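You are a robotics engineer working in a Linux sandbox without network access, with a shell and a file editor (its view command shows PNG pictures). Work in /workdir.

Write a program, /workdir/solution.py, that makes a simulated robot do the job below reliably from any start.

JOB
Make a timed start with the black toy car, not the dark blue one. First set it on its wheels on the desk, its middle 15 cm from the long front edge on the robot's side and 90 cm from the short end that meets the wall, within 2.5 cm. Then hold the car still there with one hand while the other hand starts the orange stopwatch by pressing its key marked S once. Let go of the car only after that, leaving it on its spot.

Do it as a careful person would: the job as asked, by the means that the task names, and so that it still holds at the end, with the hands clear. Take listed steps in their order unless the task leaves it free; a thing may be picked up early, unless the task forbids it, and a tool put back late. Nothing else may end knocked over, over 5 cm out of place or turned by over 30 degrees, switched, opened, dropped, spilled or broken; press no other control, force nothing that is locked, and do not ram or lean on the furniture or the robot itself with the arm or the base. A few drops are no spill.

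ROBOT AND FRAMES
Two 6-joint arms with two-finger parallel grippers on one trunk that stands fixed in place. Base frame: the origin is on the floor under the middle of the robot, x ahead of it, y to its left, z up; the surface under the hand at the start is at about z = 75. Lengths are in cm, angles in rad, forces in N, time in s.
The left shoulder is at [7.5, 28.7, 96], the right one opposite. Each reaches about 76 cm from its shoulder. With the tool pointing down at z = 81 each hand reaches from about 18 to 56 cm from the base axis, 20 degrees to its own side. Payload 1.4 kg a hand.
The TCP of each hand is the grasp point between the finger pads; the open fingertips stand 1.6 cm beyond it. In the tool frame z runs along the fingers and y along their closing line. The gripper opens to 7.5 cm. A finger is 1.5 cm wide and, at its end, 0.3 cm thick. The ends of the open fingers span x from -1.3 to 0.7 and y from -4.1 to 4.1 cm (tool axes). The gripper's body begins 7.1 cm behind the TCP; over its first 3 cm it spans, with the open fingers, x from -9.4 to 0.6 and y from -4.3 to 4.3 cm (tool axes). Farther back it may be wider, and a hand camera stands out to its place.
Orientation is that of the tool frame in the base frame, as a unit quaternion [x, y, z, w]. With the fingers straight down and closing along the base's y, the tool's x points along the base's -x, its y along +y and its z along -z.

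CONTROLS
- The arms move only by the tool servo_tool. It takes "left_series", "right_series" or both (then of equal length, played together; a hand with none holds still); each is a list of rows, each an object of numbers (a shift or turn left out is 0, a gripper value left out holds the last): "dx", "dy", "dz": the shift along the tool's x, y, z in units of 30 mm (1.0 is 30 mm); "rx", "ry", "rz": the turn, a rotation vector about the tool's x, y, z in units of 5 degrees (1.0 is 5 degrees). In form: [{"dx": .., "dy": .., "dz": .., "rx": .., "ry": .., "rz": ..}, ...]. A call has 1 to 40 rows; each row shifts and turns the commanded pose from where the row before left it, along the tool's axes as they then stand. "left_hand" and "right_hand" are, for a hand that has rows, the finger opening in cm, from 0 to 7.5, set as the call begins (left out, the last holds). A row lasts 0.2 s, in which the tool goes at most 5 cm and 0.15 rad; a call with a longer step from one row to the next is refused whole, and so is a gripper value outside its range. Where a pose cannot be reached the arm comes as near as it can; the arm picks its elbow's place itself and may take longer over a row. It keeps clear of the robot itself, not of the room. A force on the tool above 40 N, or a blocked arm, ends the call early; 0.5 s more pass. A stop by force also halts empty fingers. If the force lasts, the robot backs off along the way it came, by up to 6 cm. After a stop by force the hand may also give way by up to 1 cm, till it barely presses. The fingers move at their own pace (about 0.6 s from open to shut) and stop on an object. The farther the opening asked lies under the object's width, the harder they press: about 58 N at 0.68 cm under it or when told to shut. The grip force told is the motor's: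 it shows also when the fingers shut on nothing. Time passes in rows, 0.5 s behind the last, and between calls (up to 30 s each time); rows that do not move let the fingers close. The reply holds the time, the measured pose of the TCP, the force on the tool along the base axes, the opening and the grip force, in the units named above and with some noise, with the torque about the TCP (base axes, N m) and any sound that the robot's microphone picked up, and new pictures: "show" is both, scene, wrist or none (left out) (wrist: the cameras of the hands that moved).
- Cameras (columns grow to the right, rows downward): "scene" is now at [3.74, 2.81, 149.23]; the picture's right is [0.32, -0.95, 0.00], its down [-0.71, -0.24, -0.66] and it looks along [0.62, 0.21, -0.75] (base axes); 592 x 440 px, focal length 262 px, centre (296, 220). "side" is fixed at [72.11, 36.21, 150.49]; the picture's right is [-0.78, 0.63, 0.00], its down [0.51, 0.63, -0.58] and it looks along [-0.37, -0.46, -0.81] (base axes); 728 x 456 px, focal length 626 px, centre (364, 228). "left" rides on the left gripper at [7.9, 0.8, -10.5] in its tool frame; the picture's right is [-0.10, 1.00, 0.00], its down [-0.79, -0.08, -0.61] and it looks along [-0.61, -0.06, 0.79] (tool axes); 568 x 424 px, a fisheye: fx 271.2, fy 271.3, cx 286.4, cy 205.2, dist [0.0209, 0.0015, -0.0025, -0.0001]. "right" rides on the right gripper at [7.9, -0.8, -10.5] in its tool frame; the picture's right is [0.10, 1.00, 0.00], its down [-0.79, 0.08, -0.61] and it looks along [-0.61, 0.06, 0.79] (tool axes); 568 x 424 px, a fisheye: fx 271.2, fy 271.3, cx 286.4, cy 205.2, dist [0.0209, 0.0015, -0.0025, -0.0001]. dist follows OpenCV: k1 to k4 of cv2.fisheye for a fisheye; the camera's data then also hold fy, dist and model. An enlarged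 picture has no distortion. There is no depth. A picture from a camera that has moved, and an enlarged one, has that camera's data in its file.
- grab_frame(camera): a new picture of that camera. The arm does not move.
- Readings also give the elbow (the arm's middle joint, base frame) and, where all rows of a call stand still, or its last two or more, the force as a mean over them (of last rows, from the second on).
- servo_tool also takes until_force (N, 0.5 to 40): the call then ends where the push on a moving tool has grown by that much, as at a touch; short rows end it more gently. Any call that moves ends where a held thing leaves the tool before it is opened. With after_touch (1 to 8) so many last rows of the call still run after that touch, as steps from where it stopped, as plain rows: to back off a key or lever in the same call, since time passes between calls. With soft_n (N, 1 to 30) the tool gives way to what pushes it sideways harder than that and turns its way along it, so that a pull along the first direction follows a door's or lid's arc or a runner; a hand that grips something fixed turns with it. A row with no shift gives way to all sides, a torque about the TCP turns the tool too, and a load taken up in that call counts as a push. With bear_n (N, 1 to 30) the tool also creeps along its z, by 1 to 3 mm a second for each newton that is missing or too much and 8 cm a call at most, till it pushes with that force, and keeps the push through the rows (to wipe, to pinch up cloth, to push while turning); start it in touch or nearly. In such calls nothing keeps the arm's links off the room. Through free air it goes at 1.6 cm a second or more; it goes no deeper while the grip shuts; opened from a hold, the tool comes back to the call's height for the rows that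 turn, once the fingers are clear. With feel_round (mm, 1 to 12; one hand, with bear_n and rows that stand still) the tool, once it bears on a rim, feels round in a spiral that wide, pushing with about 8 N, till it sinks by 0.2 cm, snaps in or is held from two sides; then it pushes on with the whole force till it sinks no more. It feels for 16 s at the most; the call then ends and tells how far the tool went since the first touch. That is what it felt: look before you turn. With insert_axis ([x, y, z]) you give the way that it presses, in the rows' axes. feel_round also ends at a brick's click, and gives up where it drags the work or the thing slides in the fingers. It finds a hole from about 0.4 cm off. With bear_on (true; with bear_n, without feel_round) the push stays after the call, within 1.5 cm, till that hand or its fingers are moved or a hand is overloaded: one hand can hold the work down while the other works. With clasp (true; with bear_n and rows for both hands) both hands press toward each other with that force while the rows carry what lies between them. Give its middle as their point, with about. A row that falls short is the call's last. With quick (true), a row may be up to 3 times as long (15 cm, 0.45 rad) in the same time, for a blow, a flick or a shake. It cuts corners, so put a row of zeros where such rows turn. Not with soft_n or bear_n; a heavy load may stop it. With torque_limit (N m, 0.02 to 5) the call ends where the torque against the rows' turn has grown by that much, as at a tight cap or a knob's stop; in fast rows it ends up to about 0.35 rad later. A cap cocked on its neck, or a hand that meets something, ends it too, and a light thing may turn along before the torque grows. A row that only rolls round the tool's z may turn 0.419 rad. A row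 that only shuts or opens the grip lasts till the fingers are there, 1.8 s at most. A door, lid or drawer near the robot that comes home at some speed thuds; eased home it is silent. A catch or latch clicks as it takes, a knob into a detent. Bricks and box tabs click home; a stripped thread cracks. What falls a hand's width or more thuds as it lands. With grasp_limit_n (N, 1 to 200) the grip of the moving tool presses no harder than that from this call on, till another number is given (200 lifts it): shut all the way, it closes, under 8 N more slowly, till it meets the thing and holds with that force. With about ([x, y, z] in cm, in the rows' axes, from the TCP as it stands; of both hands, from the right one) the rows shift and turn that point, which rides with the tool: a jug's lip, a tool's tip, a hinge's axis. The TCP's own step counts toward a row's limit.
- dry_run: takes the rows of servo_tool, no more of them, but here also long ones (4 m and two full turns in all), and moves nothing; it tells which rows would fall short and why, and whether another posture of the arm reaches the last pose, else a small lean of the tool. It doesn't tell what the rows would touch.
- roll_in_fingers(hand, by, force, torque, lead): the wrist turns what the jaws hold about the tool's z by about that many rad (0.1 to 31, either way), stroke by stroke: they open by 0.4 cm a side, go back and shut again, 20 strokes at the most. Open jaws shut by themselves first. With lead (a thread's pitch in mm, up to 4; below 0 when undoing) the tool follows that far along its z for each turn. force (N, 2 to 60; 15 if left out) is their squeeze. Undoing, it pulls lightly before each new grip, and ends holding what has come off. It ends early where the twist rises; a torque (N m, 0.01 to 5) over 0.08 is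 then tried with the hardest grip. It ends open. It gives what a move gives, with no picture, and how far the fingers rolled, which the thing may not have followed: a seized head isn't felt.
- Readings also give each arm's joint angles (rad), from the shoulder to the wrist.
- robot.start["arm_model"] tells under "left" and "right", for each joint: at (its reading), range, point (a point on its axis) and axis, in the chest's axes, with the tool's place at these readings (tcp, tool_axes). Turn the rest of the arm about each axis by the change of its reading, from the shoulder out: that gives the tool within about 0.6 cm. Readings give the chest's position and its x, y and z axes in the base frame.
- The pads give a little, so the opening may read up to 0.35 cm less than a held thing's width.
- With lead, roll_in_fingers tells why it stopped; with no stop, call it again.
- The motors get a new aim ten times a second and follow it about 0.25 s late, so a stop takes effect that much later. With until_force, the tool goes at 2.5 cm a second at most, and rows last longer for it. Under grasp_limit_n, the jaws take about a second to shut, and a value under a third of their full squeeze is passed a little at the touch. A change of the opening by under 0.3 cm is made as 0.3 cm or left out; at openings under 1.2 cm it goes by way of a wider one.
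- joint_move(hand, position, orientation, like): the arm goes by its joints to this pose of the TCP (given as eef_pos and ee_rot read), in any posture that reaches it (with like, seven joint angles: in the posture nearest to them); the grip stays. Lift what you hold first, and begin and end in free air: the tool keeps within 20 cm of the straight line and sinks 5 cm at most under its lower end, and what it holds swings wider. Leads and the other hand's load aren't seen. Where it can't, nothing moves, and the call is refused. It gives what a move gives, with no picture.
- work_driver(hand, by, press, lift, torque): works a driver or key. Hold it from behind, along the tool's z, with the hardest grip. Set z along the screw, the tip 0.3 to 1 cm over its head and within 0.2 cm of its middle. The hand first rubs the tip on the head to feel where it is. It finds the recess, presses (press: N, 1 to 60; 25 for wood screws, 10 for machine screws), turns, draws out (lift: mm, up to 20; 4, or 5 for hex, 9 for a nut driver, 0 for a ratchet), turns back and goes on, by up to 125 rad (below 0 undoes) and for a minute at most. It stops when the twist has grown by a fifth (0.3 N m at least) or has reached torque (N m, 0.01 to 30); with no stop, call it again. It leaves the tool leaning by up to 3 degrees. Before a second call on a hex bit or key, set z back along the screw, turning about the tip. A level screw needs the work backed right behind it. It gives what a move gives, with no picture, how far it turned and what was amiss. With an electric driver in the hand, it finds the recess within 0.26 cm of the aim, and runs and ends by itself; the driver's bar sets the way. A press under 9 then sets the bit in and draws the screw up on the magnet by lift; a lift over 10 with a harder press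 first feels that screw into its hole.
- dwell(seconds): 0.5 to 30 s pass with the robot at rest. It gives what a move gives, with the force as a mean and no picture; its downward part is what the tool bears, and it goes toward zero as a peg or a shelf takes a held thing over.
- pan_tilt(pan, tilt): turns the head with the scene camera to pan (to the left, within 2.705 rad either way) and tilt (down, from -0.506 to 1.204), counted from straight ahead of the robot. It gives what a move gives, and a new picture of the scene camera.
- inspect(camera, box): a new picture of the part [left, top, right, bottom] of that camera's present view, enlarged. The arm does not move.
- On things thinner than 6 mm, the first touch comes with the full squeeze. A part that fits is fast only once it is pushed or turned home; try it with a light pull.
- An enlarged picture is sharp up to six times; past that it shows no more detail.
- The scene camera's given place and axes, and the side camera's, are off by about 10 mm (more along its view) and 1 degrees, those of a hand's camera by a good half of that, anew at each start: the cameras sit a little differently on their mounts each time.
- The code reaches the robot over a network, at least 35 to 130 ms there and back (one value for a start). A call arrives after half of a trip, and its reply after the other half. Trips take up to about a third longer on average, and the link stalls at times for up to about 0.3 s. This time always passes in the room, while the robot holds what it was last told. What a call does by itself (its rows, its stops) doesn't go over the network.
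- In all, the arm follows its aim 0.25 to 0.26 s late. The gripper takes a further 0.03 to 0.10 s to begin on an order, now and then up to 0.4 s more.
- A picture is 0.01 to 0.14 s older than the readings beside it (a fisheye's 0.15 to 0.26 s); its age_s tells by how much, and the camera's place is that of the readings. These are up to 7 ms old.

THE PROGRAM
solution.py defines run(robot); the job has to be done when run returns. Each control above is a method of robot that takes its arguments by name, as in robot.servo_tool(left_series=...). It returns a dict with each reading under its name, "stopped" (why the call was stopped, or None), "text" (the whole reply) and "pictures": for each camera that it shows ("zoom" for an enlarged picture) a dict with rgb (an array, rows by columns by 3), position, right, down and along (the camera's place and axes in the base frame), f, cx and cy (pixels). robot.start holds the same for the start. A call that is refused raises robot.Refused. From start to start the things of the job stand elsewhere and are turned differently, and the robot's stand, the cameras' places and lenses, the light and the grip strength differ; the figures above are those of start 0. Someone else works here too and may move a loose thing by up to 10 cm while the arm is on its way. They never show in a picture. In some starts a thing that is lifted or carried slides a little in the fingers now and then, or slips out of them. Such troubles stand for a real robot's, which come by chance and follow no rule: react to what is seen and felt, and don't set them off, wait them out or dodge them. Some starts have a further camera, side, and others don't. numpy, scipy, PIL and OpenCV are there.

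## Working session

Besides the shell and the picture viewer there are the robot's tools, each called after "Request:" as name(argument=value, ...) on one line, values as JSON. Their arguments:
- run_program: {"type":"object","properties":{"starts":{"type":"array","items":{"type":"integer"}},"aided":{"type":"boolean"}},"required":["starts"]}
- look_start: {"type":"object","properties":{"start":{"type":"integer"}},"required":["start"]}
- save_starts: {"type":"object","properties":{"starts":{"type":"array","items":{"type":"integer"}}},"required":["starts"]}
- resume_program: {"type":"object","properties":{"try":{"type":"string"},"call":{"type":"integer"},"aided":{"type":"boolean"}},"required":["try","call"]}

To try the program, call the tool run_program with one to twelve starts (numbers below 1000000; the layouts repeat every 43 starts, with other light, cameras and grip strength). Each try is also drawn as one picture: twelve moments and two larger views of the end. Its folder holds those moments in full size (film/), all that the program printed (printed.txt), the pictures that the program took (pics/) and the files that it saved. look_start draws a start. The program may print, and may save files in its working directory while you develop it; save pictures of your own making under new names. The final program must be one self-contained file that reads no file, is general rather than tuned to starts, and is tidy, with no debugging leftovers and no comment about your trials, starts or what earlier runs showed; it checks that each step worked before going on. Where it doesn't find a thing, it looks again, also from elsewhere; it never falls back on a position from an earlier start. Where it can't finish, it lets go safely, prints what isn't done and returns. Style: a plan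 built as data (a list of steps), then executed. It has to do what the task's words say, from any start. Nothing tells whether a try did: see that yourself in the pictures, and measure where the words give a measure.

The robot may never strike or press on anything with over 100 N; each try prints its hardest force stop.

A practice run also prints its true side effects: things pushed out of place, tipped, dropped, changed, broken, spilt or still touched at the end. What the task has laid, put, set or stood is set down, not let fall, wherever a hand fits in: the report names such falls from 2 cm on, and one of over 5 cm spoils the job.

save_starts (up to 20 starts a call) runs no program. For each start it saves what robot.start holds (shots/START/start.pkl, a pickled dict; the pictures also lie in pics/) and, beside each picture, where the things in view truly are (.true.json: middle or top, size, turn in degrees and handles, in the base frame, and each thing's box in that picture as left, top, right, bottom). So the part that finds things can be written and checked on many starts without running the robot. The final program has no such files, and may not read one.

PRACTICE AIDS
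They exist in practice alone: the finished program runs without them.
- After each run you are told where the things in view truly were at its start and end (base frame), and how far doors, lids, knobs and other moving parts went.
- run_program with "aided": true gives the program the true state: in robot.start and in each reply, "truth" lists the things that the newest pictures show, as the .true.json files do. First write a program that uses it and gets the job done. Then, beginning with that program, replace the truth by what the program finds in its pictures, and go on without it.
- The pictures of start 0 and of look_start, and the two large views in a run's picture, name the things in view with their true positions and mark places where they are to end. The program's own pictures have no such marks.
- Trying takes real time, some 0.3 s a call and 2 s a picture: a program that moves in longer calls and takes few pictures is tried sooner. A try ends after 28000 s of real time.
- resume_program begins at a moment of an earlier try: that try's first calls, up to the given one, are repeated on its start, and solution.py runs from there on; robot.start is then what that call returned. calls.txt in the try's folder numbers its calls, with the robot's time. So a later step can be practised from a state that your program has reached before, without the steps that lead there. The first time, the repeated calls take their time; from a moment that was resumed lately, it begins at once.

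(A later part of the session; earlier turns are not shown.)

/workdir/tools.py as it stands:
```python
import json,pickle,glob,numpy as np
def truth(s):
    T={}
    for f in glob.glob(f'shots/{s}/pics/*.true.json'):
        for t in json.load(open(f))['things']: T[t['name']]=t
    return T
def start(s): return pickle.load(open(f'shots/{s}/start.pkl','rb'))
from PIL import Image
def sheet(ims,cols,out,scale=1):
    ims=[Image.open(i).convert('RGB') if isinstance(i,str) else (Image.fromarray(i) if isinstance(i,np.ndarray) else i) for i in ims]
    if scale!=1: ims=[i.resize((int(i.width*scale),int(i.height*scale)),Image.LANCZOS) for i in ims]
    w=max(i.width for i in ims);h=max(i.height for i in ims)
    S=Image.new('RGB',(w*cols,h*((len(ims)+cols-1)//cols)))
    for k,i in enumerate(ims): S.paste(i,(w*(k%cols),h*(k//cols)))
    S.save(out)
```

```bash
cd /workdir; python3 -c "
from tools import *
for s in range(32):
    T=truth(s); d=start(s)
    dk=np.array(T['oak desk']['centre'][:2])-[62.9,-8.5]
    c=T.get('black toy car'); w=T['stopwatch']; k=T['stopwatch start-stop key']
    cc=np.array(c['centre'][:2]); v=cc-[6,-30]; vl=cc-[6,30]
    print(s,'side' in d['pictures'],dk.round(1),T['oak desk']['yaw'],'car',cc,c['yaw'],'rel',(cc-dk).round(1),'R %.1f n %.1f RL %.1f'%(np.hypot(*v),v@[.883,.469],np.hypot(*vl)),'sw',(np.array(w['centre'][:2])-dk).round(1),w['yaw'],(np.array(k['centre'][:2])-dk).round(1), np.round(d['left_eef_pos']),np.round(d['right_eef_pos']))
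"
```

```text
0 True [0. 0.] 0.0 car [68.5 -5.1] -62.0 rel [68.5 -5.1] R 67.3 n 66.9 RL 71.7 sw [40. 15.] 0.0 [41.2 13.2] [ 26.   9. 100.] [ 35. -17.  93.]
1 True [  0. -10.] 0.0 car [ 67.6 -10.9] -62.0 rel [67.6 -0.9] R 64.5 n 63.4 RL 73.9 sw [40. 15.] 0.0 [41.2 13.2] [33.  8. 93.] [ 37. -26.  96.]
2 True [ 0. -5.] 0.0 car [70.4 -5.9] -62.0 rel [70.4 -0.9] R 68.8 n 68.2 RL 73.7 sw [40. 15.] 0.0 [41.2 13.2] [32.  9. 93.] [ 35. -18.  96.]
3 True [ 0. -5.] 0.0 car [ 62.1 -30. ] -62.0 rel [ 62.1 -25. ] R 56.1 n 49.5 RL 82.1 sw [40. 15.] 0.0 [41.2 13.2] [26.  7. 99.] [ 35. -24.  93.]
4 True [ 0. -5.] 0.0 car [65.7 -7.7] -62.0 rel [65.7 -2.7] R 63.7 n 63.2 RL 70.6 sw [40. 15.] 0.0 [41.2 13.2] [36. 17. 93.] [ 33. -21.  96.]
5 True [ 0. -5.] 0.0 car [ 74.7 -12.2] -62.0 rel [74.7 -7.2] R 71.0 n 69.0 RL 80.6 sw [40. 15.] 0.0 [41.2 13.2] [31. 12. 97.] [ 30. -15. 100.]
6 True [ 0. -5.] 0.0 car [ 63.1 -28.4] -62.0 rel [ 63.1 -23.4] R 57.1 n 51.2 RL 81.7 sw [40. 15.] 0.0 [41.2 13.2] [27.  4. 96.] [ 34. -25.  95.]
7 True [ 0. -5.] 0.0 car [ 65.7 -27.3] -62.0 rel [ 65.7 -22.3] R 59.8 n 54.0 RL 82.7 sw [40. 15.] 0.0 [41.2 13.2] [27.  4. 96.] [ 32. -24.  96.]
8 True [  0. -10.] 0.0 car [ 67.3 -32.9] -62.0 rel [ 67.3 -22.9] R 61.4 n 52.8 RL 87.8 sw [40. 15.] 0.0 [41.2 13.2] [33.  6. 93.] [ 31. -25. 100.]
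9 True [ 0. -5.] 0.0 car [ 63.  -26.8] -62.0 rel [ 63.  -21.8] R 57.1 n 51.8 RL 80.5 sw [40. 15.] 0.0 [41.2 13.2] [27.  4. 93.] [ 31. -25.  97.]
10 True [  0. -10.] 0.0 car [ 67.2 -29. ] -62.0 rel [ 67.2 -19. ] R 61.2 n 54.5 RL 85.0 sw [40. 15.] 0.0 [41.2 13.2] [27.  1. 97.] [ 40. -27.  93.]
11 True [ 0. -5.] 0.0 car [ 65.7 -20.3] -62.0 rel [ 65.7 -15.3] R 60.5 n 57.3 RL 78.1 sw [40. 15.] 0.0 [41.2 13.2] [26.  8. 99.] [ 34. -26.  99.]
12 True [ 0. -5.] 0.0 car [ 65.7 -13.8] -62.0 rel [65.7 -8.8] R 61.9 n 60.3 RL 74.0 sw [40. 15.] 0.0 [41.2 13.2] [33.  7. 93.] [ 32. -23.  96.]
13 True [ 0. -5.] 0.0 car [ 65.3 -23.5] -62.0 rel [ 65.3 -18.5] R 59.7 n 55.4 RL 79.9 sw [40. 15.] 0.0 [41.2 13.2] [ 27.   5. 100.] [ 23. -50.  97.]
14 True [ 5. -5.] 0.0 car [ 72.2 -23.5] -62.0 rel [ 67.2 -18.5] R 66.5 n 61.5 RL 85.1 sw [40. 15.] 0.0 [41.2 13.2] [32. 10. 93.] [ 28. -17. 101.]
15 True [  0. -10.] 0.0 car [ 66.9 -11.8] -62.0 rel [66.9 -1.8] R 63.6 n 62.3 RL 73.9 sw [40. 15.] 0.0 [41.2 13.2] [ 27.   4. 100.] [ 28. -17. 100.]
16 True [ 0. -5.] 0.0 car [ 67.7 -17.9] -62.0 rel [ 67.7 -12.9] R 62.9 n 60.2 RL 78.1 sw [40. 15.] 0.0 [41.2 13.2] [ 26.   9. 100.] [ 32. -23. 102.]
17 True [ 0. -5.] 0.0 car [ 70.7 -14.4] -62.0 rel [70.7 -9.4] R 66.6 n 64.4 RL 78.5 sw [40. 15.] 0.0 [41.2 13.2] [32.  8. 93.] [ 30. -16. 100.]
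18 True [0. 0.] 0.0 car [ 66.4 -13.4] -62.0 rel [ 66.4 -13.4] R 62.6 n 61.1 RL 74.4 sw [40. 15.] 0.0 [41.2 13.2] [37. 13. 93.] [ 40. -21.  93.]
19 True [ 5. -5.] 0.0 car [ 70.8 -14.2] -62.0 rel [65.8 -9.2] R 66.7 n 64.6 RL 78.4 sw [40. 15.] 0.0 [41.2 13.2] [37. 14. 93.] [ 24. -48.  96.]
20 True [ 5. -5.] 0.0 car [ 76.3 -12.6] -62.0 rel [71.3 -7.6] R 72.4 n 70.2 RL 82.2 sw [40. 15.] 0.0 [41.2 13.2] [27.  7. 98.] [ 36. -15.  93.]
21 True [ 5. -5.] 0.0 car [ 74.5 -13.6] -62.0 rel [69.5 -8.6] R 70.4 n 68.2 RL 81.2 sw [40. 15.] 0.0 [41.2 13.2] [37. 14. 93.] [ 29. -16.  99.]
22 True [ 0. -5.] 0.0 car [ 64.8 -27.5] -62.0 rel [ 64.8 -22.5] R 58.9 n 53.1 RL 82.2 sw [40. 15.] 0.0 [41.2 13.2] [27.  3. 93.] [ 28. -58.  96.]
23 True [ 0. -5.] 0.0 car [ 66.4 -20.2] -62.0 rel [ 66.4 -15.2] R 61.2 n 57.9 RL 78.5 sw [40. 15.] 0.0 [41.2 13.2] [33.  5. 93.] [ 33. -22.  96.]
24 True [  0. -10.] 0.0 car [ 67.3 -23.5] -62.0 rel [ 67.3 -13.5] R 61.6 n 57.2 RL 81.4 sw [40. 15.] 0.0 [41.2 13.2] [27.  2. 93.] [ 31. -24. 102.]
25 True [0. 0.] 0.0 car [68.1 -6.9] -62.0 rel [68.1 -6.9] R 66.3 n 65.7 RL 72.2 sw [40. 15.] 0.0 [41.2 13.2] [39. 20. 93.] [ 37. -20.  96.]
26 True [ 0. -5.] 0.0 car [ 61.7 -26.3] -62.0 rel [ 61.7 -21.3] R 55.8 n 50.9 RL 79.2 sw [40. 15.] 0.0 [41.2 13.2] [27.  5. 97.] [ 23. -50. 100.]
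27 True [0. 0.] 0.0 car [72.  -8.8] -62.0 rel [72.  -8.8] R 69.3 n 68.2 RL 76.6 sw [40. 15.] 0.0 [41.2 13.2] [32. 10. 93.] [ 29. -16. 100.]
28 True [  5. -10.] 0.0 car [ 72.6 -18.3] -62.0 rel [67.6 -8.3] R 67.6 n 64.3 RL 82.3 sw [40. 15.] 0.0 [41.2 13.2] [27.  6. 99.] [ 35. -28.  97.]
29 True [0. 0.] 0.0 car [ 67.3 -20.6] -62.0 rel [ 67.3 -20.6] R 62.0 n 58.5 RL 79.5 sw [40. 15.] 0.0 [41.2 13.2] [32. 10. 93.] [ 35. -18.  93.]
30 True [0. 0.] 0.0 car [74.3 -7.9] -62.0 rel [74.3 -7.9] R 71.8 n 70.7 RL 78.1 sw [40. 15.] 0.0 [41.2 13.2] [31. 12. 96.] [ 26. -46. 101.]
31 True [0. 0.] 0.0 car [ 65.7 -13.6] -62.0 rel [ 65.7 -13.6] R 61.9 n 60.4 RL 73.9 sw [40. 15.] 0.0 [41.2 13.2] [ 26.   9. 100.] [ 38. -21.  93.]
```

```bash
cd /workdir; cat > kin.py <<'E'
import numpy as np
from scipy.spatial.transform import Rotation as Rot
from scipy.optimize import least_squares
class Arm:
    def __init__(s,m,chest):
        s.idx=[0,1,3,4,5,6]
        s.at=np.array(m['at'])[s.idx]; s.rng=np.array(m['range'])[s.idx]
        s.pt=np.array(m['point'])[s.idx]+chest; s.ax=np.array(m['axis'])[s.idx]
        s.ax/=np.linalg.norm(s.ax,axis=1)[:,None]
        s.tcp=np.array(m['tcp'])+chest; s.R=np.array(m['tool_axes']).T
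    def fk(s,q):
        R=np.eye(3);t=np.zeros(3);P=[];A=[]
        for i in range(6):
            P.append(R@s.pt[i]+t);A.append(R@s.ax[i])
            r=Rot.from_rotvec(s.ax[i]*(q[i]-s.at[i])).as_matrix()
            t=t+R@(s.pt[i]-r@s.pt[i]);R=R@r
        return R@s.tcp+t,R@s.R,np.array(P),np.array(A)
E
python3 -c "
from tools import *
from kin import *
np.set_printoptions(precision=3,suppress=True)
d=start(0)
for h in ['left','right']:
  a=Arm(d['arm_model'][h],np.array(d['chest position']))
  for q in ([0,0,np.pi/2,0,np.pi/2,0],[0,np.pi/2,0.035,0,np.pi/2,0],[0,0,np.pi/2,np.pi/2,np.pi/2,0]):
    p,R,P,A=a.fk(q);print(h,q,p,R,P,A,sep='\n')
  for s in [1,13]:
    e=start(s); q=np.array(e[h+'_joint angles'])[a.idx]; p,R,_,_=a.fk(q); print(p,e[h+'_eef_pos'],Rot.from_matrix(R).as_quat(),e[h+'_ee_rot'])
"
```

```text
left
[0, 0, 1.5707963267948966, 0, 1.5707963267948966, 0]
[ 56.519  29.992 124.015]
[[ 0. -0.  1.]
 [ 0.  1.  0.]
 [-1.  0.  0.]]
[[  5.99   29.99   91.93 ]
 [  7.988  29.986  96.02 ]
 [  7.988  29.987 122.425]
 [ 32.493  29.987 128.42 ]
 [ 39.89   29.989 132.368]
 [ 43.423  29.993 128.417]]
[[ 0.  0. -1.]
 [-0.  1.  0.]
 [-0.  1. -0.]
 [-0.  1. -0.]
 [-0. -0.  1.]
 [-1. -0. -0.]]
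left
[0, 1.5707963267948966, 0.035, 0, 1.5707963267948966, 0]
[82.951 29.993 95.911]
[[-0.035 -0.     0.999]
 [ 0.     1.     0.   ]
 [-0.999  0.    -0.035]]
[[  5.99   29.99   91.93 ]
 [  7.988  29.986  96.02 ]
 [ 34.393  29.987  96.02 ]
 [ 59.093  29.988 101.154]
 [ 66.624  29.989 104.841]
 [ 70.016  29.993 100.768]]
[[ 0.     0.    -1.   ]
 [-0.     1.     0.   ]
 [-0.     1.    -0.   ]
 [-0.     1.    -0.   ]
 [ 0.035  0.     0.999]
 [-0.999 -0.     0.035]]
left
[0, 0, 1.5707963267948966, 1.5707963267948966, 1.5707963267948966, 0]
[ 28.088  29.992 104.394]
[[-1.  0.  0.]
 [ 0.  1.  0.]
 [-0.  0. -1.]]
[[  5.99   29.99   91.93 ]
 [  7.988  29.986  96.02 ]
 [  7.988  29.987 122.425]
 [ 32.493  29.987 128.42 ]
 [ 36.442  29.989 121.023]
 [ 32.49   29.993 117.49 ]]
[[ 0.  0. -1.]
 [-0.  1.  0.]
 [-0.  1. -0.]
 [-0.  1. -0.]
 [ 1.  0.  0.]
 [-0. -0.  1.]]
[32.503  7.754 93.23 ] [32.54, 7.76, 93.18] [ 0.001  1.    -0.003  0.003] [0.001, 1.0, -0.003, 0.003]
[26.729  5.084 99.95 ] [26.72, 5.11, 99.91] [ 0.002  1.    -0.006 -0.   ] [0.003, 1.0, -0.005, -0.001]
right
[0, 0, 1.5707963267948966, 0, 1.5707963267948966, 0]
[ 56.529 -30.012 124.015]
[[ 0. -0.  1.]
 [ 0.  1.  0.]
 [-1. -0.  0.]]
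[[  5.99  -30.01   91.93 ]
 [  7.994 -30.009  96.02 ]
 [  7.989 -30.011 122.422]
 [ 32.492 -30.003 128.422]
 [ 39.899 -30.011 132.37 ]
 [ 43.423 -30.008 128.422]]
[[ 0.  0.  1.]
 [-0.  1.  0.]
 [-0.  1.  0.]
 [-0.  1.  0.]
 [-0. -0. -1.]
 [ 1.  0.  0.]]
right
[0, 1.5707963267948966, 0.035, 0, 1.5707963267948966, 0]
[ 82.962 -30.011  95.919]
[[-0.035 -0.     0.999]
 [ 0.     1.     0.   ]
 [-0.999  0.    -0.035]]
[[  5.99  -30.01   91.93 ]
 [  7.994 -30.009  96.02 ]
 [ 34.396 -30.01   96.025]
 [ 59.094 -30.002 101.164]
 [ 66.634 -30.01  104.85 ]
 [ 70.018 -30.007 100.781]]
[[ 0.     0.     1.   ]
 [-0.     1.     0.   ]
 [-0.     1.    -0.   ]
 [-0.     1.    -0.   ]
 [-0.035 -0.    -0.999]
 [ 0.999  0.    -0.035]]
right
[0, 0, 1.5707963267948966, 1.5707963267948966, 1.5707963267948966, 0]
[ 28.085 -30.013 104.385]
[[-1. -0.  0.]
 [-0.  1.  0.]
 [-0.  0. -1.]]
[[  5.99  -30.01   91.93 ]
 [  7.994 -30.009  96.02 ]
 [  7.989 -30.011 122.422]
 [ 32.492 -30.003 128.422]
 [ 36.44  -30.011 121.016]
 [ 32.492 -30.009 117.492]]
[[ 0.  0.  1.]
 [-0.  1.  0.]
 [-0.  1.  0.]
 [-0.  1.  0.]
 [-1. -0.  0.]
 [ 0.  0. -1.]]
[ 36.624 -25.956  96.002] [36.64, -25.91, 96.0] [-0.     1.     0.002 -0.002] [0.0, 1.0, 0.003, -0.002]
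[ 23.077 -49.767  97.047] [23.08, -49.77, 97.02] [ 0.002  1.    -0.005 -0.002] [0.002, 1.0, -0.005, -0.002]
```

```bash
cd /workdir; cat > reach.py <<'E'
import numpy as np
from scipy.spatial.transform import Rotation as Rot
def frames(yaw,beta,sig):
    # yaw: heading the fingers lean to; beta lean; sig roll of closing axis about horizontal heading axis
    R0=np.diag([-1.,1,-1])
    return Rot.from_euler('ZXY',np.c_[yaw,sig,-beta],degrees=True).as_matrix()@R0
def ik(p,R,base=np.array([6,-30.])):
    x,y,z=R[...,0],R[...,1],R[...,2]
    W=p-16.63*z-4.4*x
    h=np.arctan2(W[:,1]-base[1],W[:,0]-base[0]); r=np.c_[np.cos(h),np.sin(h),0*h]; n=np.c_[-np.sin(h),np.cos(h),0*h]
    zn=(z*n).sum(1); a=z-zn[:,None]*n; a/=np.linalg.norm(a,axis=1)[:,None]
    J4=W-7.4*a; J2=np.r_[base,96.02]+2*r
    D=np.linalg.norm(J4-J2,axis=1)
    u=np.cross(n,a)  # tool x at q6=0
    q6=np.arctan2((np.cross(u,x)*z).sum(1),(u*x).sum(1))
    return D,np.arcsin(zn),q6
if __name__=='__main__':
    g=np.array(np.meshgrid(np.arange(-180,180,4),np.arange(-72,73,3),np.arange(-60,61,3))).reshape(3,-1)
    R=frames(*g)
    cam=R@np.array([7.9,0,-10.5]); camh=cam[:,2]+1.5
    for car in [(62.1,-30),(67.3,-32.9),(65.7,-20.3),(65.7,-13.8),(72.2,-23.5),(65.7,-7.7),(70.8,-14.2),(68.5,-5.1),(74.7,-12.2),(76.3,-12.6)]:
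        D,q5,q6=ik(np.r_[car,76.7],R)
        ok=(D<50.8)&(abs(q6)<2.0)&(abs(q5)<1.4)&(camh>5)
        phi=(g[0]+62+90)%180-90
        print(car,'R %.1f'%np.hypot(car[0]-6,car[1]+30))
        for pm in [2,15,30,45,90]:
            m=ok&(abs(phi)<=pm)
            if m.any():
                i=np.where(m)[0][np.argmin(abs(g[2][m])+0.01*abs(g[1][m]))]
                print('   phi<=',pm,g[:,i],'camh %.1f q5 %.2f q6 %.2f'%(camh[i],q5[i],q6[i]))
E
python3 reach.py
```

```text
(62.1, -30) R 56.1
   phi<= 2 [120  -9   0] camh 13.1 q5 -0.14 q6 -1.99
   phi<= 15 [120  -9   0] camh 13.1 q5 -0.14 q6 -1.99
   phi<= 30 [120  -9   0] camh 13.1 q5 -0.14 q6 -1.99
   phi<= 45 [120  -9   0] camh 13.1 q5 -0.14 q6 -1.99
   phi<= 90 [-120   -9    0] camh 13.1 q5 0.14 q6 1.99
(67.3, -32.9) R 61.4
   phi<= 2 [116 -57  -3] camh 13.8 q5 -0.94 q6 -1.99
   phi<= 15 [116 -57  -3] camh 13.8 q5 -0.94 q6 -1.99
   phi<= 30 [-36  36   0] camh 5.4 q5 -0.36 q6 0.54
   phi<= 45 [-24  33   0] camh 6.0 q5 -0.22 q6 0.35
   phi<= 90 [-24  33   0] camh 6.0 q5 -0.22 q6 0.35
(65.7, -20.3) R 60.5
   phi<= 2 [120 -24 -12] camh 14.0 q5 -0.37 q6 -1.78
   phi<= 15 [128 -54   0] camh 14.1 q5 -0.90 q6 -1.97
   phi<= 30 [-32  36   0] camh 5.4 q5 -0.43 q6 0.69
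   phi<= 45 [-24  33   0] camh 6.0 q5 -0.33 q6 0.55
   phi<= 90 [-8 30  0] camh 6.6 q5 -0.16 q6 0.28
(65.7, -13.8) R 61.9
   phi<= 2 [-60  36  18] camh 5.2 q5 -0.57 q6 1.38
   phi<= 15 [132 -24 -12] camh 14.0 q5 -0.33 q6 -1.90
   phi<= 30 [136 -48  -3] camh 14.4 q5 -0.77 q6 -2.00
   phi<= 45 [-20  36   3] camh 5.3 q5 -0.34 q6 0.59
   phi<= 90 [ 4 33  0] camh 6.0 q5 -0.12 q6 0.18
(72.2, -23.5) R 66.5
   phi<= 2 [120  -9 -30] camh 11.6 q5 0.03 q6 -1.89
   phi<= 15 [128 -42 -21] camh 13.7 q5 -0.55 q6 -1.99
   phi<= 30 [128 -42 -21] camh 13.7 q5 -0.55 q6 -1.99
   phi<= 45 [128 -42 -21] camh 13.7 q5 -0.55 q6 -1.99
   phi<= 90 [128 -42 -21] camh 13.7 q5 -0.55 q6 -1.99
(65.7, -7.7) R 63.7
   phi<= 2 [116   0 -27] camh 10.9 q5 0.01 q6 -1.60
   phi<= 15 [132 -21 -21] camh 13.3 q5 -0.27 q6 -1.80
   phi<= 30 [140 -30 -15] camh 14.1 q5 -0.40 q6 -1.94
   phi<= 45 [-20  36  12] camh 5.3 q5 -0.27 q6 0.72
   phi<= 90 [-4 36  9] camh 5.3 q5 -0.13 q6 0.44
(70.8, -14.2) R 66.7
   phi<= 2 [120  -3 -33] camh 10.6 q5 0.08 q6 -1.77
   phi<= 15 [132 -21 -27] camh 12.8 q5 -0.17 q6 -1.92
   phi<= 30 [136 -27 -24] camh 13.3 q5 -0.26 q6 -1.99
   phi<= 45 [136 -27 -24] camh 13.3 q5 -0.26 q6 -1.99
   phi<= 90 [-108  -27   24] camh 13.3 q5 0.27 q6 1.98
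(68.5, -5.1) R 67.3
   phi<= 2 [120   0 -36] camh 10.0 q5 0.05 q6 -1.65
   phi<= 15 [132  -9 -33] camh 11.2 q5 0.00 q6 -1.81
   phi<= 30 [144 -21 -27] camh 12.8 q5 -0.13 q6 -1.99
   phi<= 45 [144 -21 -27] camh 12.8 q5 -0.13 q6 -1.99
   phi<= 90 [144 -21 -27] camh 12.8 q5 -0.13 q6 -1.99
(74.7, -12.2) R 71.0
   phi<= 2 [116   0 -48] camh 8.5 q5 0.12 q6 -1.68
   phi<= 15 [132  -9 -45] camh 9.7 q5 0.17 q6 -1.90
   phi<= 30 [140 -27 -39] camh 11.6 q5 -0.10 q6 -1.98
   phi<= 45 [140 -27 -39] camh 11.6 q5 -0.10 q6 -1.98
   phi<= 90 [-112  -27   39] camh 11.6 q5 0.09 q6 2.00
(76.3, -12.6) R 72.4
   phi<= 2 [116   0 -54] camh 7.7 q5 0.15 q6 -1.68
   phi<= 15 [132 -12 -51] camh 9.0 q5 0.16 q6 -1.86
   phi<= 30 [144 -33 -45] camh 10.8 q5 -0.10 q6 -2.00
   phi<= 45 [144 -33 -45] camh 10.8 q5 -0.10 q6 -2.00
   phi<= 90 [-116  -33   45] camh 10.8 q5 0.10 q6 2.00
```

```bash
cd /workdir; cat > solution.py <<'E'
import numpy as np, pickle
from scipy.spatial.transform import Rotation as Rot
np.set_printoptions(precision=2,suppress=True)
def frame(yaw,beta,sig=0):
    return Rot.from_euler('ZXY',[yaw,sig,-beta],degrees=True).as_matrix()@np.diag([-1.,1,-1])
def rows(p0,R0,p1,R1,step=3.0,turn=0.12):
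    rv=Rot.from_matrix(R0.T@R1).as_rotvec()
    n=int(max(1,np.ceil(np.linalg.norm(p1-p0)/step),np.ceil(np.linalg.norm(rv)/turn)))
    out=[];R=R0
    for i in range(n):
        d=R.T@(p1-p0)/n/3; r=np.degrees(rv/n)/5
        out.append(dict(zip(['dx','dy','dz','rx','ry','rz'],map(float,np.r_[d,r]))))
        R=R@Rot.from_rotvec(rv/n).as_matrix()
    return out
def run(robot):
    S={'r':robot.start}
    def pose(h): return np.array(S['r'][h+'_eef_pos']),Rot.from_quat(S['r'][h+'_ee_rot']).as_matrix()
    def rep(h,p=None,R=None):
        r=S['r'];a,B=pose(h)
        print(h,r['clock'],a,'err',None if p is None else (a-p,np.degrees(Rot.from_matrix(B@R.T).as_rotvec())),r[h+'_wrist_force'],r['stopped'])
    def go(kw={},**t):
        a={h+'_series':rows(*pose(h),np.array(p,float),R) for h,(p,R) in t.items()}
        n=max(map(len,a.values()))
        for v in a.values(): v+= [{}]*(n-len(v))
        S['r']=robot.servo_tool(**a,**kw)
        for h,(p,R) in t.items(): rep(h,np.array(p),R)
    go(left=([25,45,102],frame(40,0)),right=([25,-45,102],frame(-40,0)))
    print(S['r']['text']); print([k for k in S['r']])
    for i in range(3):
        S['r']=robot.servo_tool(right_series=[{'dx':0}]); rep('right')
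    r=robot.pan_tilt(pan=0,tilt=1.0); print(r['text'])
    r=robot.inspect(camera='scene',box=[246,130,394,240]); print(r['text'],{k:v for k,v in r['pictures']['zoom'].items() if k!='rgb'},r['pictures']['zoom']['rgb'].shape)
    r=robot.inspect(camera='scene',box=[220,220,300,280]); print({k:v for k,v in r['pictures']['zoom'].items() if k!='rgb'},r['pictures']['zoom']['rgb'].shape)
    r=robot.pan_tilt(pan=0.9,tilt=0.8)
    r=robot.pan_tilt(pan=-0.9,tilt=0.8)
    r=robot.pan_tilt(pan=0,tilt=1.0)
    go(dict(show='both'),right=([45,-10,88],frame(0,30)))
    for i in range(3):
        S['r']=robot.servo_tool(right_series=[{'dx':0}]); rep('right')
    robot.grab_frame(camera='side')
    go(dict(show='both'),right=([60,-8,88],frame(115,0,-40)))
    for i in range(3):
        S['r']=robot.servo_tool(right_series=[{'dx':0}]); rep('right')
    robot.grab_frame(camera='side')
    r=robot.inspect(camera='scene',box=[276,130,394,220])
    go(dict(show='both'),right=([68,-5,84],frame(115,0,-45)))
    robot.grab_frame(camera='side')
    r=robot.inspect(camera='scene',box=[276,130,394,220])
    r=robot.inspect(camera='right',box=[180,60,400,240]); print({k:v for k,v in r['pictures']['zoom'].items() if k!='rgb'},r['pictures']['zoom']['rgb'].shape)
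    print(robot.dry_run(right_series=[{'dz':1},{'dz':1},{'dz':1}])['text'])
    go(dict(show='both',left_hand=0),left=([40,14,92],frame(-25,0)))
    go(dict(show='both'),left=([40,14,82],frame(-25,0)))
    r=robot.inspect(camera='left',box=[180,60,400,240])
    robot.grab_frame(camera='side')
    print(r.get('truth'))
E
```

```text
(no output)
```

Request:
run_program(starts=[0], aided=true)

```text
start 0: the program ran to its end; ended at 31 s after 30 calls; force stops 0; side effects: none; picture: runs/003_start0/film.png
truly, at the start (base frame, cm): black toy car middle [68.5, -5.1, 76.2], turned -62.0 degrees; oak desk middle [62.9, -8.5, 37.5], turned 0.0 degrees; stopwatch start-stop key middle [41.2, 13.2, 76.8], slid to -0.0 (shut 0.0, open 0.2); stopwatch reset key middle [38.8, 13.2, 76.8], slid to -0.0 (shut 0.0, open 0.2); portable drive middle [56.2, -8.7, 76.1], turned 79.0 degrees; stopwatch middle [40.0, 15.0, 75.8], turned 0.0 degrees; microphone mute key middle [56.8, 15.5, 92.5], slid to -0.0 (shut 0.0, open 0.2); soft measuring tape middle [35.5, -44.2, 75.7], its own corners [[32.2, -43.9, 75.1], [35.4, -73.0, 75.0], [36.9, -73.2, 75.0], [32.2, -43.9, 76.7]], 57% lying open; blue toy car middle [58.1, 1.3, 76.2], turned -101.0 degrees; microphone head middle [56.8, 15.5, 87.0], turned to -0.0 degrees (shut 0.0, open 35.0); desk microphone middle [56.8, 15.5, 80.0], turned 0.0 degrees; clay tub lid middle [64.3, -45.0, 81.4], turned 0.0 degrees; clay tub middle [64.3, -45.0, 78.3], turned 0.0 degrees; clear wrapper middle [74.9, -18.4, 75.0], its own corners [[73.2, -23.3, 75.0], [79.0, -21.7, 75.0], [76.7, -13.5, 75.0], [70.9, -15.2, 75.0]], 100% lying open; top right desk drawer middle [47.3, 15.5, 61.4], slid to 0.0 (shut 0.0,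 open 40.0); thread middle [47.6, -54.8, 74.8]
truly, at the end (base frame, cm): black toy car middle [68.5, -5.1, 76.2], turned -62.0 degrees; oak desk middle [62.9, -8.5, 37.5], turned 0.0 degrees; stopwatch start-stop key middle [41.2, 13.2, 76.8], slid to -0.0 (shut 0.0, open 0.2); stopwatch reset key middle [38.8, 13.2, 76.8], slid to -0.0 (shut 0.0, open 0.2); stopwatch middle [40.0, 15.0, 75.8], turned 0.0 degrees; black car rear right wheel middle [66.6, -3.6, 75.6], turned to 0.0 degrees (shut 0.0, open 360.0); black car front right wheel middle [68.7, -7.6, 75.6], turned to 0.0 degrees (shut 0.0, open 360.0); blue toy car middle [58.1, 1.3, 76.2], turned -101.0 degrees; portable drive middle [56.2, -8.7, 76.1], turned 79.0 degrees; thread bobbin middle [78.1, 0.0, 75.9], turned 0.0 degrees; white bottle cap middle [67.5, 10.0, 76.0], turned 0.0 degrees; microphone head middle [56.8, 15.5, 87.0], turned to -0.0 degrees (shut 0.0, open 35.0); desk microphone middle [56.8, 15.5, 80.0], turned 0.0 degrees; monitor power key middle [83.9, 2.0, 86.5], slid to -0.0 (shut 0.0, open 0.2); clear wrapper middle [74.9, -18.4, 75.0], its own corners [[73.2, -23.3, 75.0], [79.0, -21.7, 75.0], [76.7, -13.5, 75.0], [70.9, -15.2, 75.0]], 100% lying open; microphone mute key middle [56.8, 15.5, 92.5], slid to -0.0 (shut 0.0, open 0.2)
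truly, parts that move: stopwatch start-stop key slides from 0 (shut) to 2 (open) mm: -0 at the start, -0 to -0 on the way, -0 at the end; stopwatch reset key slides from 0 (shut) to 2 (open) mm: -0 at the start, -0 to -0 on the way, -0 at the end; microphone mute key slides from 0 (shut) to 2 (open) mm: -0 at the start, -0 to -0 on the way, -0 at the end; microphone head turns from 0 (shut) to 35 (open) degrees: -0 at the start, -0 to -0 on the way, -0 at the end; top right desk drawer slides from 0 (shut) to 400 (open) mm: 0 at the start, 0 to 0 on the way, 0 at the end; blue car front right wheel turns from 0 (shut) to 360 (open) degrees: 2.1 at the start, 2.1 to 2.1 on the way, 2.1 at the end; blue car rear right wheel turns from 0 (shut) to 360 (open) degrees: 2.1 at the start, 2.1 to 2.1 on the way, 2.1 at the end; black car rear right wheel turns from 0 (shut) to 360 (open) degrees: 0 at the start, 0 to 0 on the way, 0 at the end
oak desk', 'centre': [62.9, -8.5, 37.5], 'size': [75.7, 183.0, 75.0], 'yaw': 0.0, 'tilt': 0, 'foot_top_z': [0.0, 75.0]}, {'name': 'stopwatch start-stop key', 'centre': [41.2, 13.2, 76.8], 'handles': [[41.2, 13.2, 76.9]], 'moves': 'slides', 'axis': [0.0, 0.0, -1.0], 'now': -0.0, 'shut_open': [0.0, 0.2]}, {'name': 'stopwatch reset key', 'centre': [38.8, 13.2, 76.8], 'handles': [[38.8, 13.2, 76.9]], 'moves': 'slides', 'axis': [0.0, 0.0, -1.0], 'now': -0.0, 'shut_open': [0.0, 0.2]}, {'name': 'stopwatch', 'centre': [40.0, 15.0, 75.8], 'size': [6.2, 8.0, 1.7], 'yaw': 0.0, 'tilt': 0, 'foot_top_z': [75.0, 76.7]}, {'name': 'black car rear right wheel', 'centre': [66.6, -3.6, 75.6], 'moves': 'turns', 'axis': [0.88, 0.47, 0.0], 'pivot': [66.3, -3.7, 75.6], 'now': 0.0, 'shut_open': [0.0, 360.0]}, {'name': 'black car front right wheel', 'centre': [68.7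, -7.6, 75.6], 'moves': 'turns', 'axis': [0.88, 0.47, 0.0], 'pivot': [68.5, -7.8, 75.6], 'now': 0.0, 'shut_open': [0.0, 360.0]}, {'name': 'blue toy car', 'centre': [58.1, 1.3, 76.2], 'size': [7.6, 3.0, 1.6], 'yaw': -101.0, 'tilt': 0, 'foot_top_z': [75.3, 77.0]}, {'name': 'portable drive', 'centre': [56.2, -8.7, 76.1], 'size': [12.8, 7.4, 2.1], 'yaw': 79.0, 'tilt': 0, 'foot_top_z': [75.0, 77.1]}, {'name': 'thread bobbin', 'centre': [78.1, 0.0, 75.9], 'size': [2.2, 2.2, 1.8], 'yaw': 0.0, 'tilt': 0, 'foot_top_z': [75.0, 76.8]}, {'name': 'white bottle cap', 'centre': [67.5, 10.0, 76.0], 'size': [4.1, 4.0, 2.0], 'yaw': 0.0, 'tilt': 0, 'foot_top_z': [75.0, 77.0]}, {'name': 'microphone head', 'centre': [56.8, 15.5, 87.0], 'handles': [[56.8, 15.5, 89.5]], 'moves': 'turns', 'axis': [0.0, -1.0, 0.0], 'pivot': [56.8, 15.5, 84.2], 'now': -0.0, 'shut_open': [0.0, 35.0]}, {'name': 'desk microphone', 'centre': [56.8, 15.5, 80.0], 'size': [7.8, 7.8, 10.0], 'yaw': 0.0, 'tilt': 0, 'foot_top_z': [75.0, 85.0]}, {'name': 'monitor power key', 'centre': [83.9, 2.0, 86.5], 'handles': [[83.8, 2.0, 86.5]], 'moves': 'slides', 'axis': [1.0, 0.0, 0.0], 'now': -0.0, 'shut_open': [0.0, 0.2]}, {'name': 'clear wrapper', 'centre': [74.9, -18.4, 75.0], 'corners': [[76.7, -13.5, 75.0], [70.9, -15.2, 75.0], [73.2, -23.3, 75.0], [79.0, -21.7, 75.0]], 'top_z': 75.1, 'own_corners': [[73.2, -23.3, 75.0], [79.0, -21.7, 75.0], [76.7, -13.5, 75.0], [70.9, -15.2, 75.0]], 'lies_open': 1.0}, {'name': 'microphone mute key', 'centre': [56.8, 15.5, 92.5], 'handles': [[56.8, 15.5, 92.6]], 'moves': 'slides', 'axis': [0.0, 0.0, -1.0], 'now': -0.0, 'shut_open': [0.0, 0.2]}]
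```

```bash
cd /workdir; ls runs/003_start0 runs/003_start0/*/; cut -c1-600 runs/003_start0/printed.txt | grep -v "^left_\|^right_\|^chest" | head -80; cat runs/003_start0/calls.txt | cut -c1-150 | head -40
```

```text
runs/003_start0:
calls.txt
film
film.png
pics
printed.txt
solution.py

runs/003_start0/film/:
00_0s.png
01_6s.png
02_7s.png
03_8s.png
04_11s.png
05_12s.png
06_16s.png
07_22s.png
08_26s.png
09_29s.png
10_30s.png
11_31s.png

runs/003_start0/pics/:
000_left.json
000_left.png
000_right.json
000_right.png
000_scene.json
000_scene.png
000_side.json
000_side.png
006_scene.json
006_scene.png
007_zoom.json
007_zoom.png
008_zoom.json
008_zoom.png
009_scene.json
009_scene.png
010_scene.json
010_scene.png
011_scene.json
011_scene.png
012_right.json
012_right.png
012_scene.json
012_scene.png
016_side.json
016_side.png
017_right.json
017_right.png
017_scene.json
017_scene.png
021_side.json
021_side.png
022_zoom.json
022_zoom.png
023_right.json
023_right.png
023_scene.json
023_scene.png
024_side.json
024_side.png
025_zoom.json
025_zoom.png
026_zoom.json
026_zoom.png
028_left.json
028_left.png
028_scene.json
028_scene.png
029_left.json
029_left.png
029_scene.json
029_scene.png
030_zoom.json
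030_zoom.png
031_side.json
031_side.png
left 3.3 [ 24.91  45.08 102.08] err (array([-0.09,  0.08,  0.08]), array([0.14, 0.29, 0.24])) [-1.1, -2.4, -0.8] None
right 3.3 [ 24.8  -45.05 101.9 ] err (array([-0.2 , -0.05, -0.1 ]), array([-0.18,  0.19, -0.13])) [-1.2, 2.3, -2.1] None
clock: 3.3
left joints allow a turn about the tool's z of: [2.094, -2.094]
right joints allow a turn about the tool's z of: [2.094, -2.094]
head pan, tilt: [0.325, 0.852]
['stopped', 'text', 'clock', 'left_eef_pos', 'left_ee_rot', 'left_wrist_force', 'left_ft_torque', 'left_gripper_width', 'left_grip_force', 'left_joint angles', 'left_elbow', 'right_eef_pos', 'right_ee_rot', 'right_wrist_force', 'right_ft_torque', 'right_gripper_width', 'right_grip_force', 'right_joint angles', 'right_elbow', "left joints allow a turn about the tool's z of", "right joints allow a turn about the tool's z of", 'chest position', 'chest axes', 'head pan, tilt', 'truth', 'pictures']
right 4.0 [ 24.81 -45.05 101.9 ] err None [-2.5, 2.6, -2.3] None
right 4.8 [ 24.81 -45.06 101.9 ] err None [-1.8, 2.9, -2.0] None
right 5.5 [ 24.81 -45.06 101.9 ] err None [-2.4, 1.7, -2.0] None
clock: 6.8
head pan, tilt: [0.0, 1.0]
4.00 times; it has an f, cx and cy of its own {'position': array([  3.19,   0.  , 148.01]), 'right': array([-0., -1.,  0.]), 'down': array([-0.84,  0.  , -0.54]), 'along': array([ 0.54, -0.  , -0.84]), 'f': 1048.3, 'cx': 200.0, 'cy': 360.0, 'age_s': 0.034} (440, 592, 3)
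{'position': array([  3.19,  -0.01, 148.01]), 'right': array([-0., -1.,  0.]), 'down': array([-0.84,  0.  , -0.54]), 'along': array([ 0.54, -0.  , -0.84]), 'f': 1922.0, 'cx': 560.0, 'cy': 0.0, 'age_s': 0.051} (440, 592, 3)
right 15.9 [44.87 -9.91 88.28] err (array([-0.13,  0.09,  0.28]), array([ 0.39,  0.57, -0.13])) [-3.9, -2.3, 0.4] None
right 16.7 [44.87 -9.89 88.29] err None [-3.0, -3.2, -0.1] None
right 17.5 [44.88 -9.89 88.29] err None [-3.2, -3.2, -0.3] None
right 18.2 [44.88 -9.88 88.3 ] err None [-2.9, -2.2, -0.7] None
right 22.2 [60.05 -7.84 88.53] err (array([0.05, 0.16, 0.53]), array([-0.15, -0.79, -0.01])) [-6.1, -2.8, 0.4] None
right 23.0 [60.06 -7.84 88.54] err None [-5.1, -0.9, -0.5] None
right 23.7 [60.06 -7.85 88.54] err None [-4.9, -1.8, 0.1] None
right 24.5 [60.07 -7.85 88.54] err None [-4.6, -1.4, 0.2] None
right 25.9 [68.14 -4.95 84.24] err (array([0.14, 0.05, 0.24]), array([ 0.38, -0.06,  0.16])) [-12.3, -5.5, 0.5] None
{'position': array([ 65.22, -15.06,  92.15]), 'right': array([-0.6 , -0.38, -0.71]), 'down': array([-0.78,  0.5 ,  0.38]), 'along': array([ 0.21,  0.77, -0.6 ]), 'f': 599.1, 'cx': 273.4, 'cy': 431.0, 'age_s': 0.193} (568, 568, 3)
right hand would fall short: row 2, 3 (row 2: the arm is stretched; short by 0.7 cm and 0.0 rad; no clear posture reaches the last pose from here)
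left 29.0 [39.8 13.8 92.2] err (array([-0.2, -0.2,  0.2]), array([-0.48, -0.6 ,  0.51])) [-6.4, 2.6, -2.2] None
left 30.4 [40.16 13.7  82.34] err (array([ 0.16, -0.3 ,  0.34]), array([-0.25, -0.06, -0.65])) [-2.9, 1.3, 1.3] None
[{'name': 'black toy car', 'centre': [68.5, -5.1, 76.2], 'size': [7.6, 3.0, 1.6], 'yaw': -62.0, 'tilt': 0, 'foot_top_z': [75.3, 77.0]}, {'name': 'oak desk', 'centre': [62.9, -8.5, 37.5], 'size': [75.7, 183.0, 75.0], 'yaw': 0.0, 'tilt': 0, 'foot_top_z': [0.0, 75.0]}, {'name': 'stopwatch start-stop key', 'centre': [41.2, 13.2, 76.8], 'handles': [[41.2, 13.2, 76.9]], 'moves': 'slides', 'axis': [0.0, 0.0, -1.0], 'now': -0.0, 'shut_open': [0.0, 0.2]}, {'name': 'stopwatch reset key', 'centre': [38.8, 13.2, 76.8], 'handles': [[38.8, 13.2, 76.9]], 'moves': 'slides', 'axis': [0.0, 0.0, -1.0], 'now': -0
1 3.3 s servo_tool
2 4.0 s servo_tool
3 4.8 s servo_tool
4 5.5 s servo_tool
5 6.8 s pan_tilt
6 6.8 s inspect
7 6.8 s inspect
8 8.5 s pan_tilt
9 10.7 s pan_tilt
10 12.4 s pan_tilt
11 15.9 s servo_tool
12 16.7 s servo_tool
13 17.5 s servo_tool
14 18.2 s servo_tool
15 18.2 s grab_frame
16 22.2 s servo_tool
17 23.0 s servo_tool
18 23.7 s servo_tool
19 24.5 s servo_tool
20 24.5 s grab_frame
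21 24.6 s inspect
22 25.9 s servo_tool
23 26.0 s grab_frame
24 26.0 s inspect
25 26.1 s inspect
26 26.1 s dry_run
27 29.0 s servo_tool
28 30.4 s servo_tool
29 30.5 s inspect
30 30.5 s grab_frame
```

View /workdir/runs/003_start0/film.png

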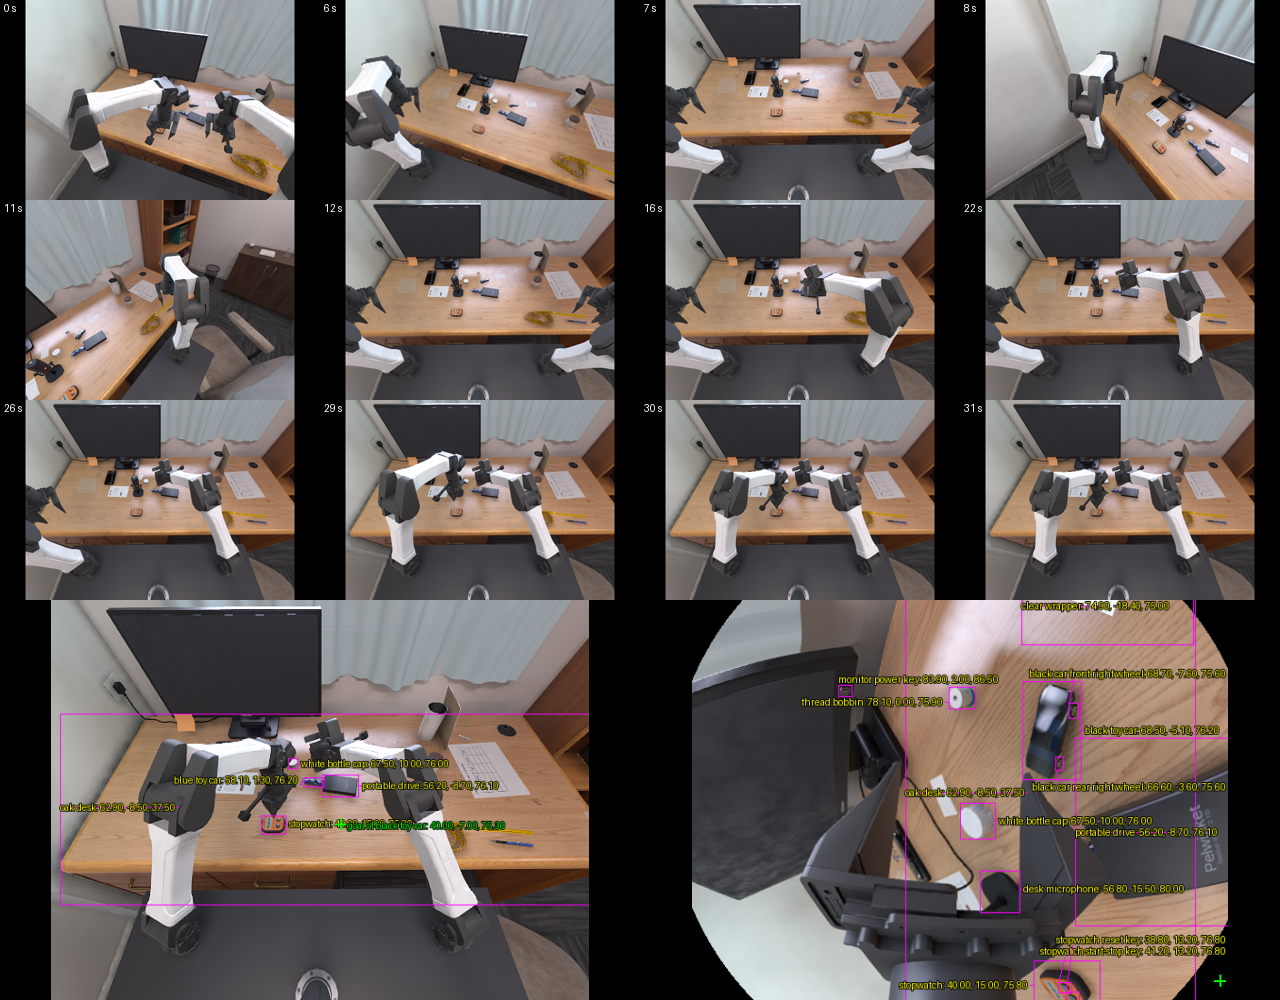

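```bash
cd /workdir; python3 -c "
from tools import *
p='runs/003_start0/pics/'
sheet([p+n+'.png' for n in '006_scene 007_zoom 008_zoom 009_scene 016_side 024_side 026_zoom 029_left 030_zoom'.split()],3,'v/a.png',0.9)
"
```

```text
(no output)
```

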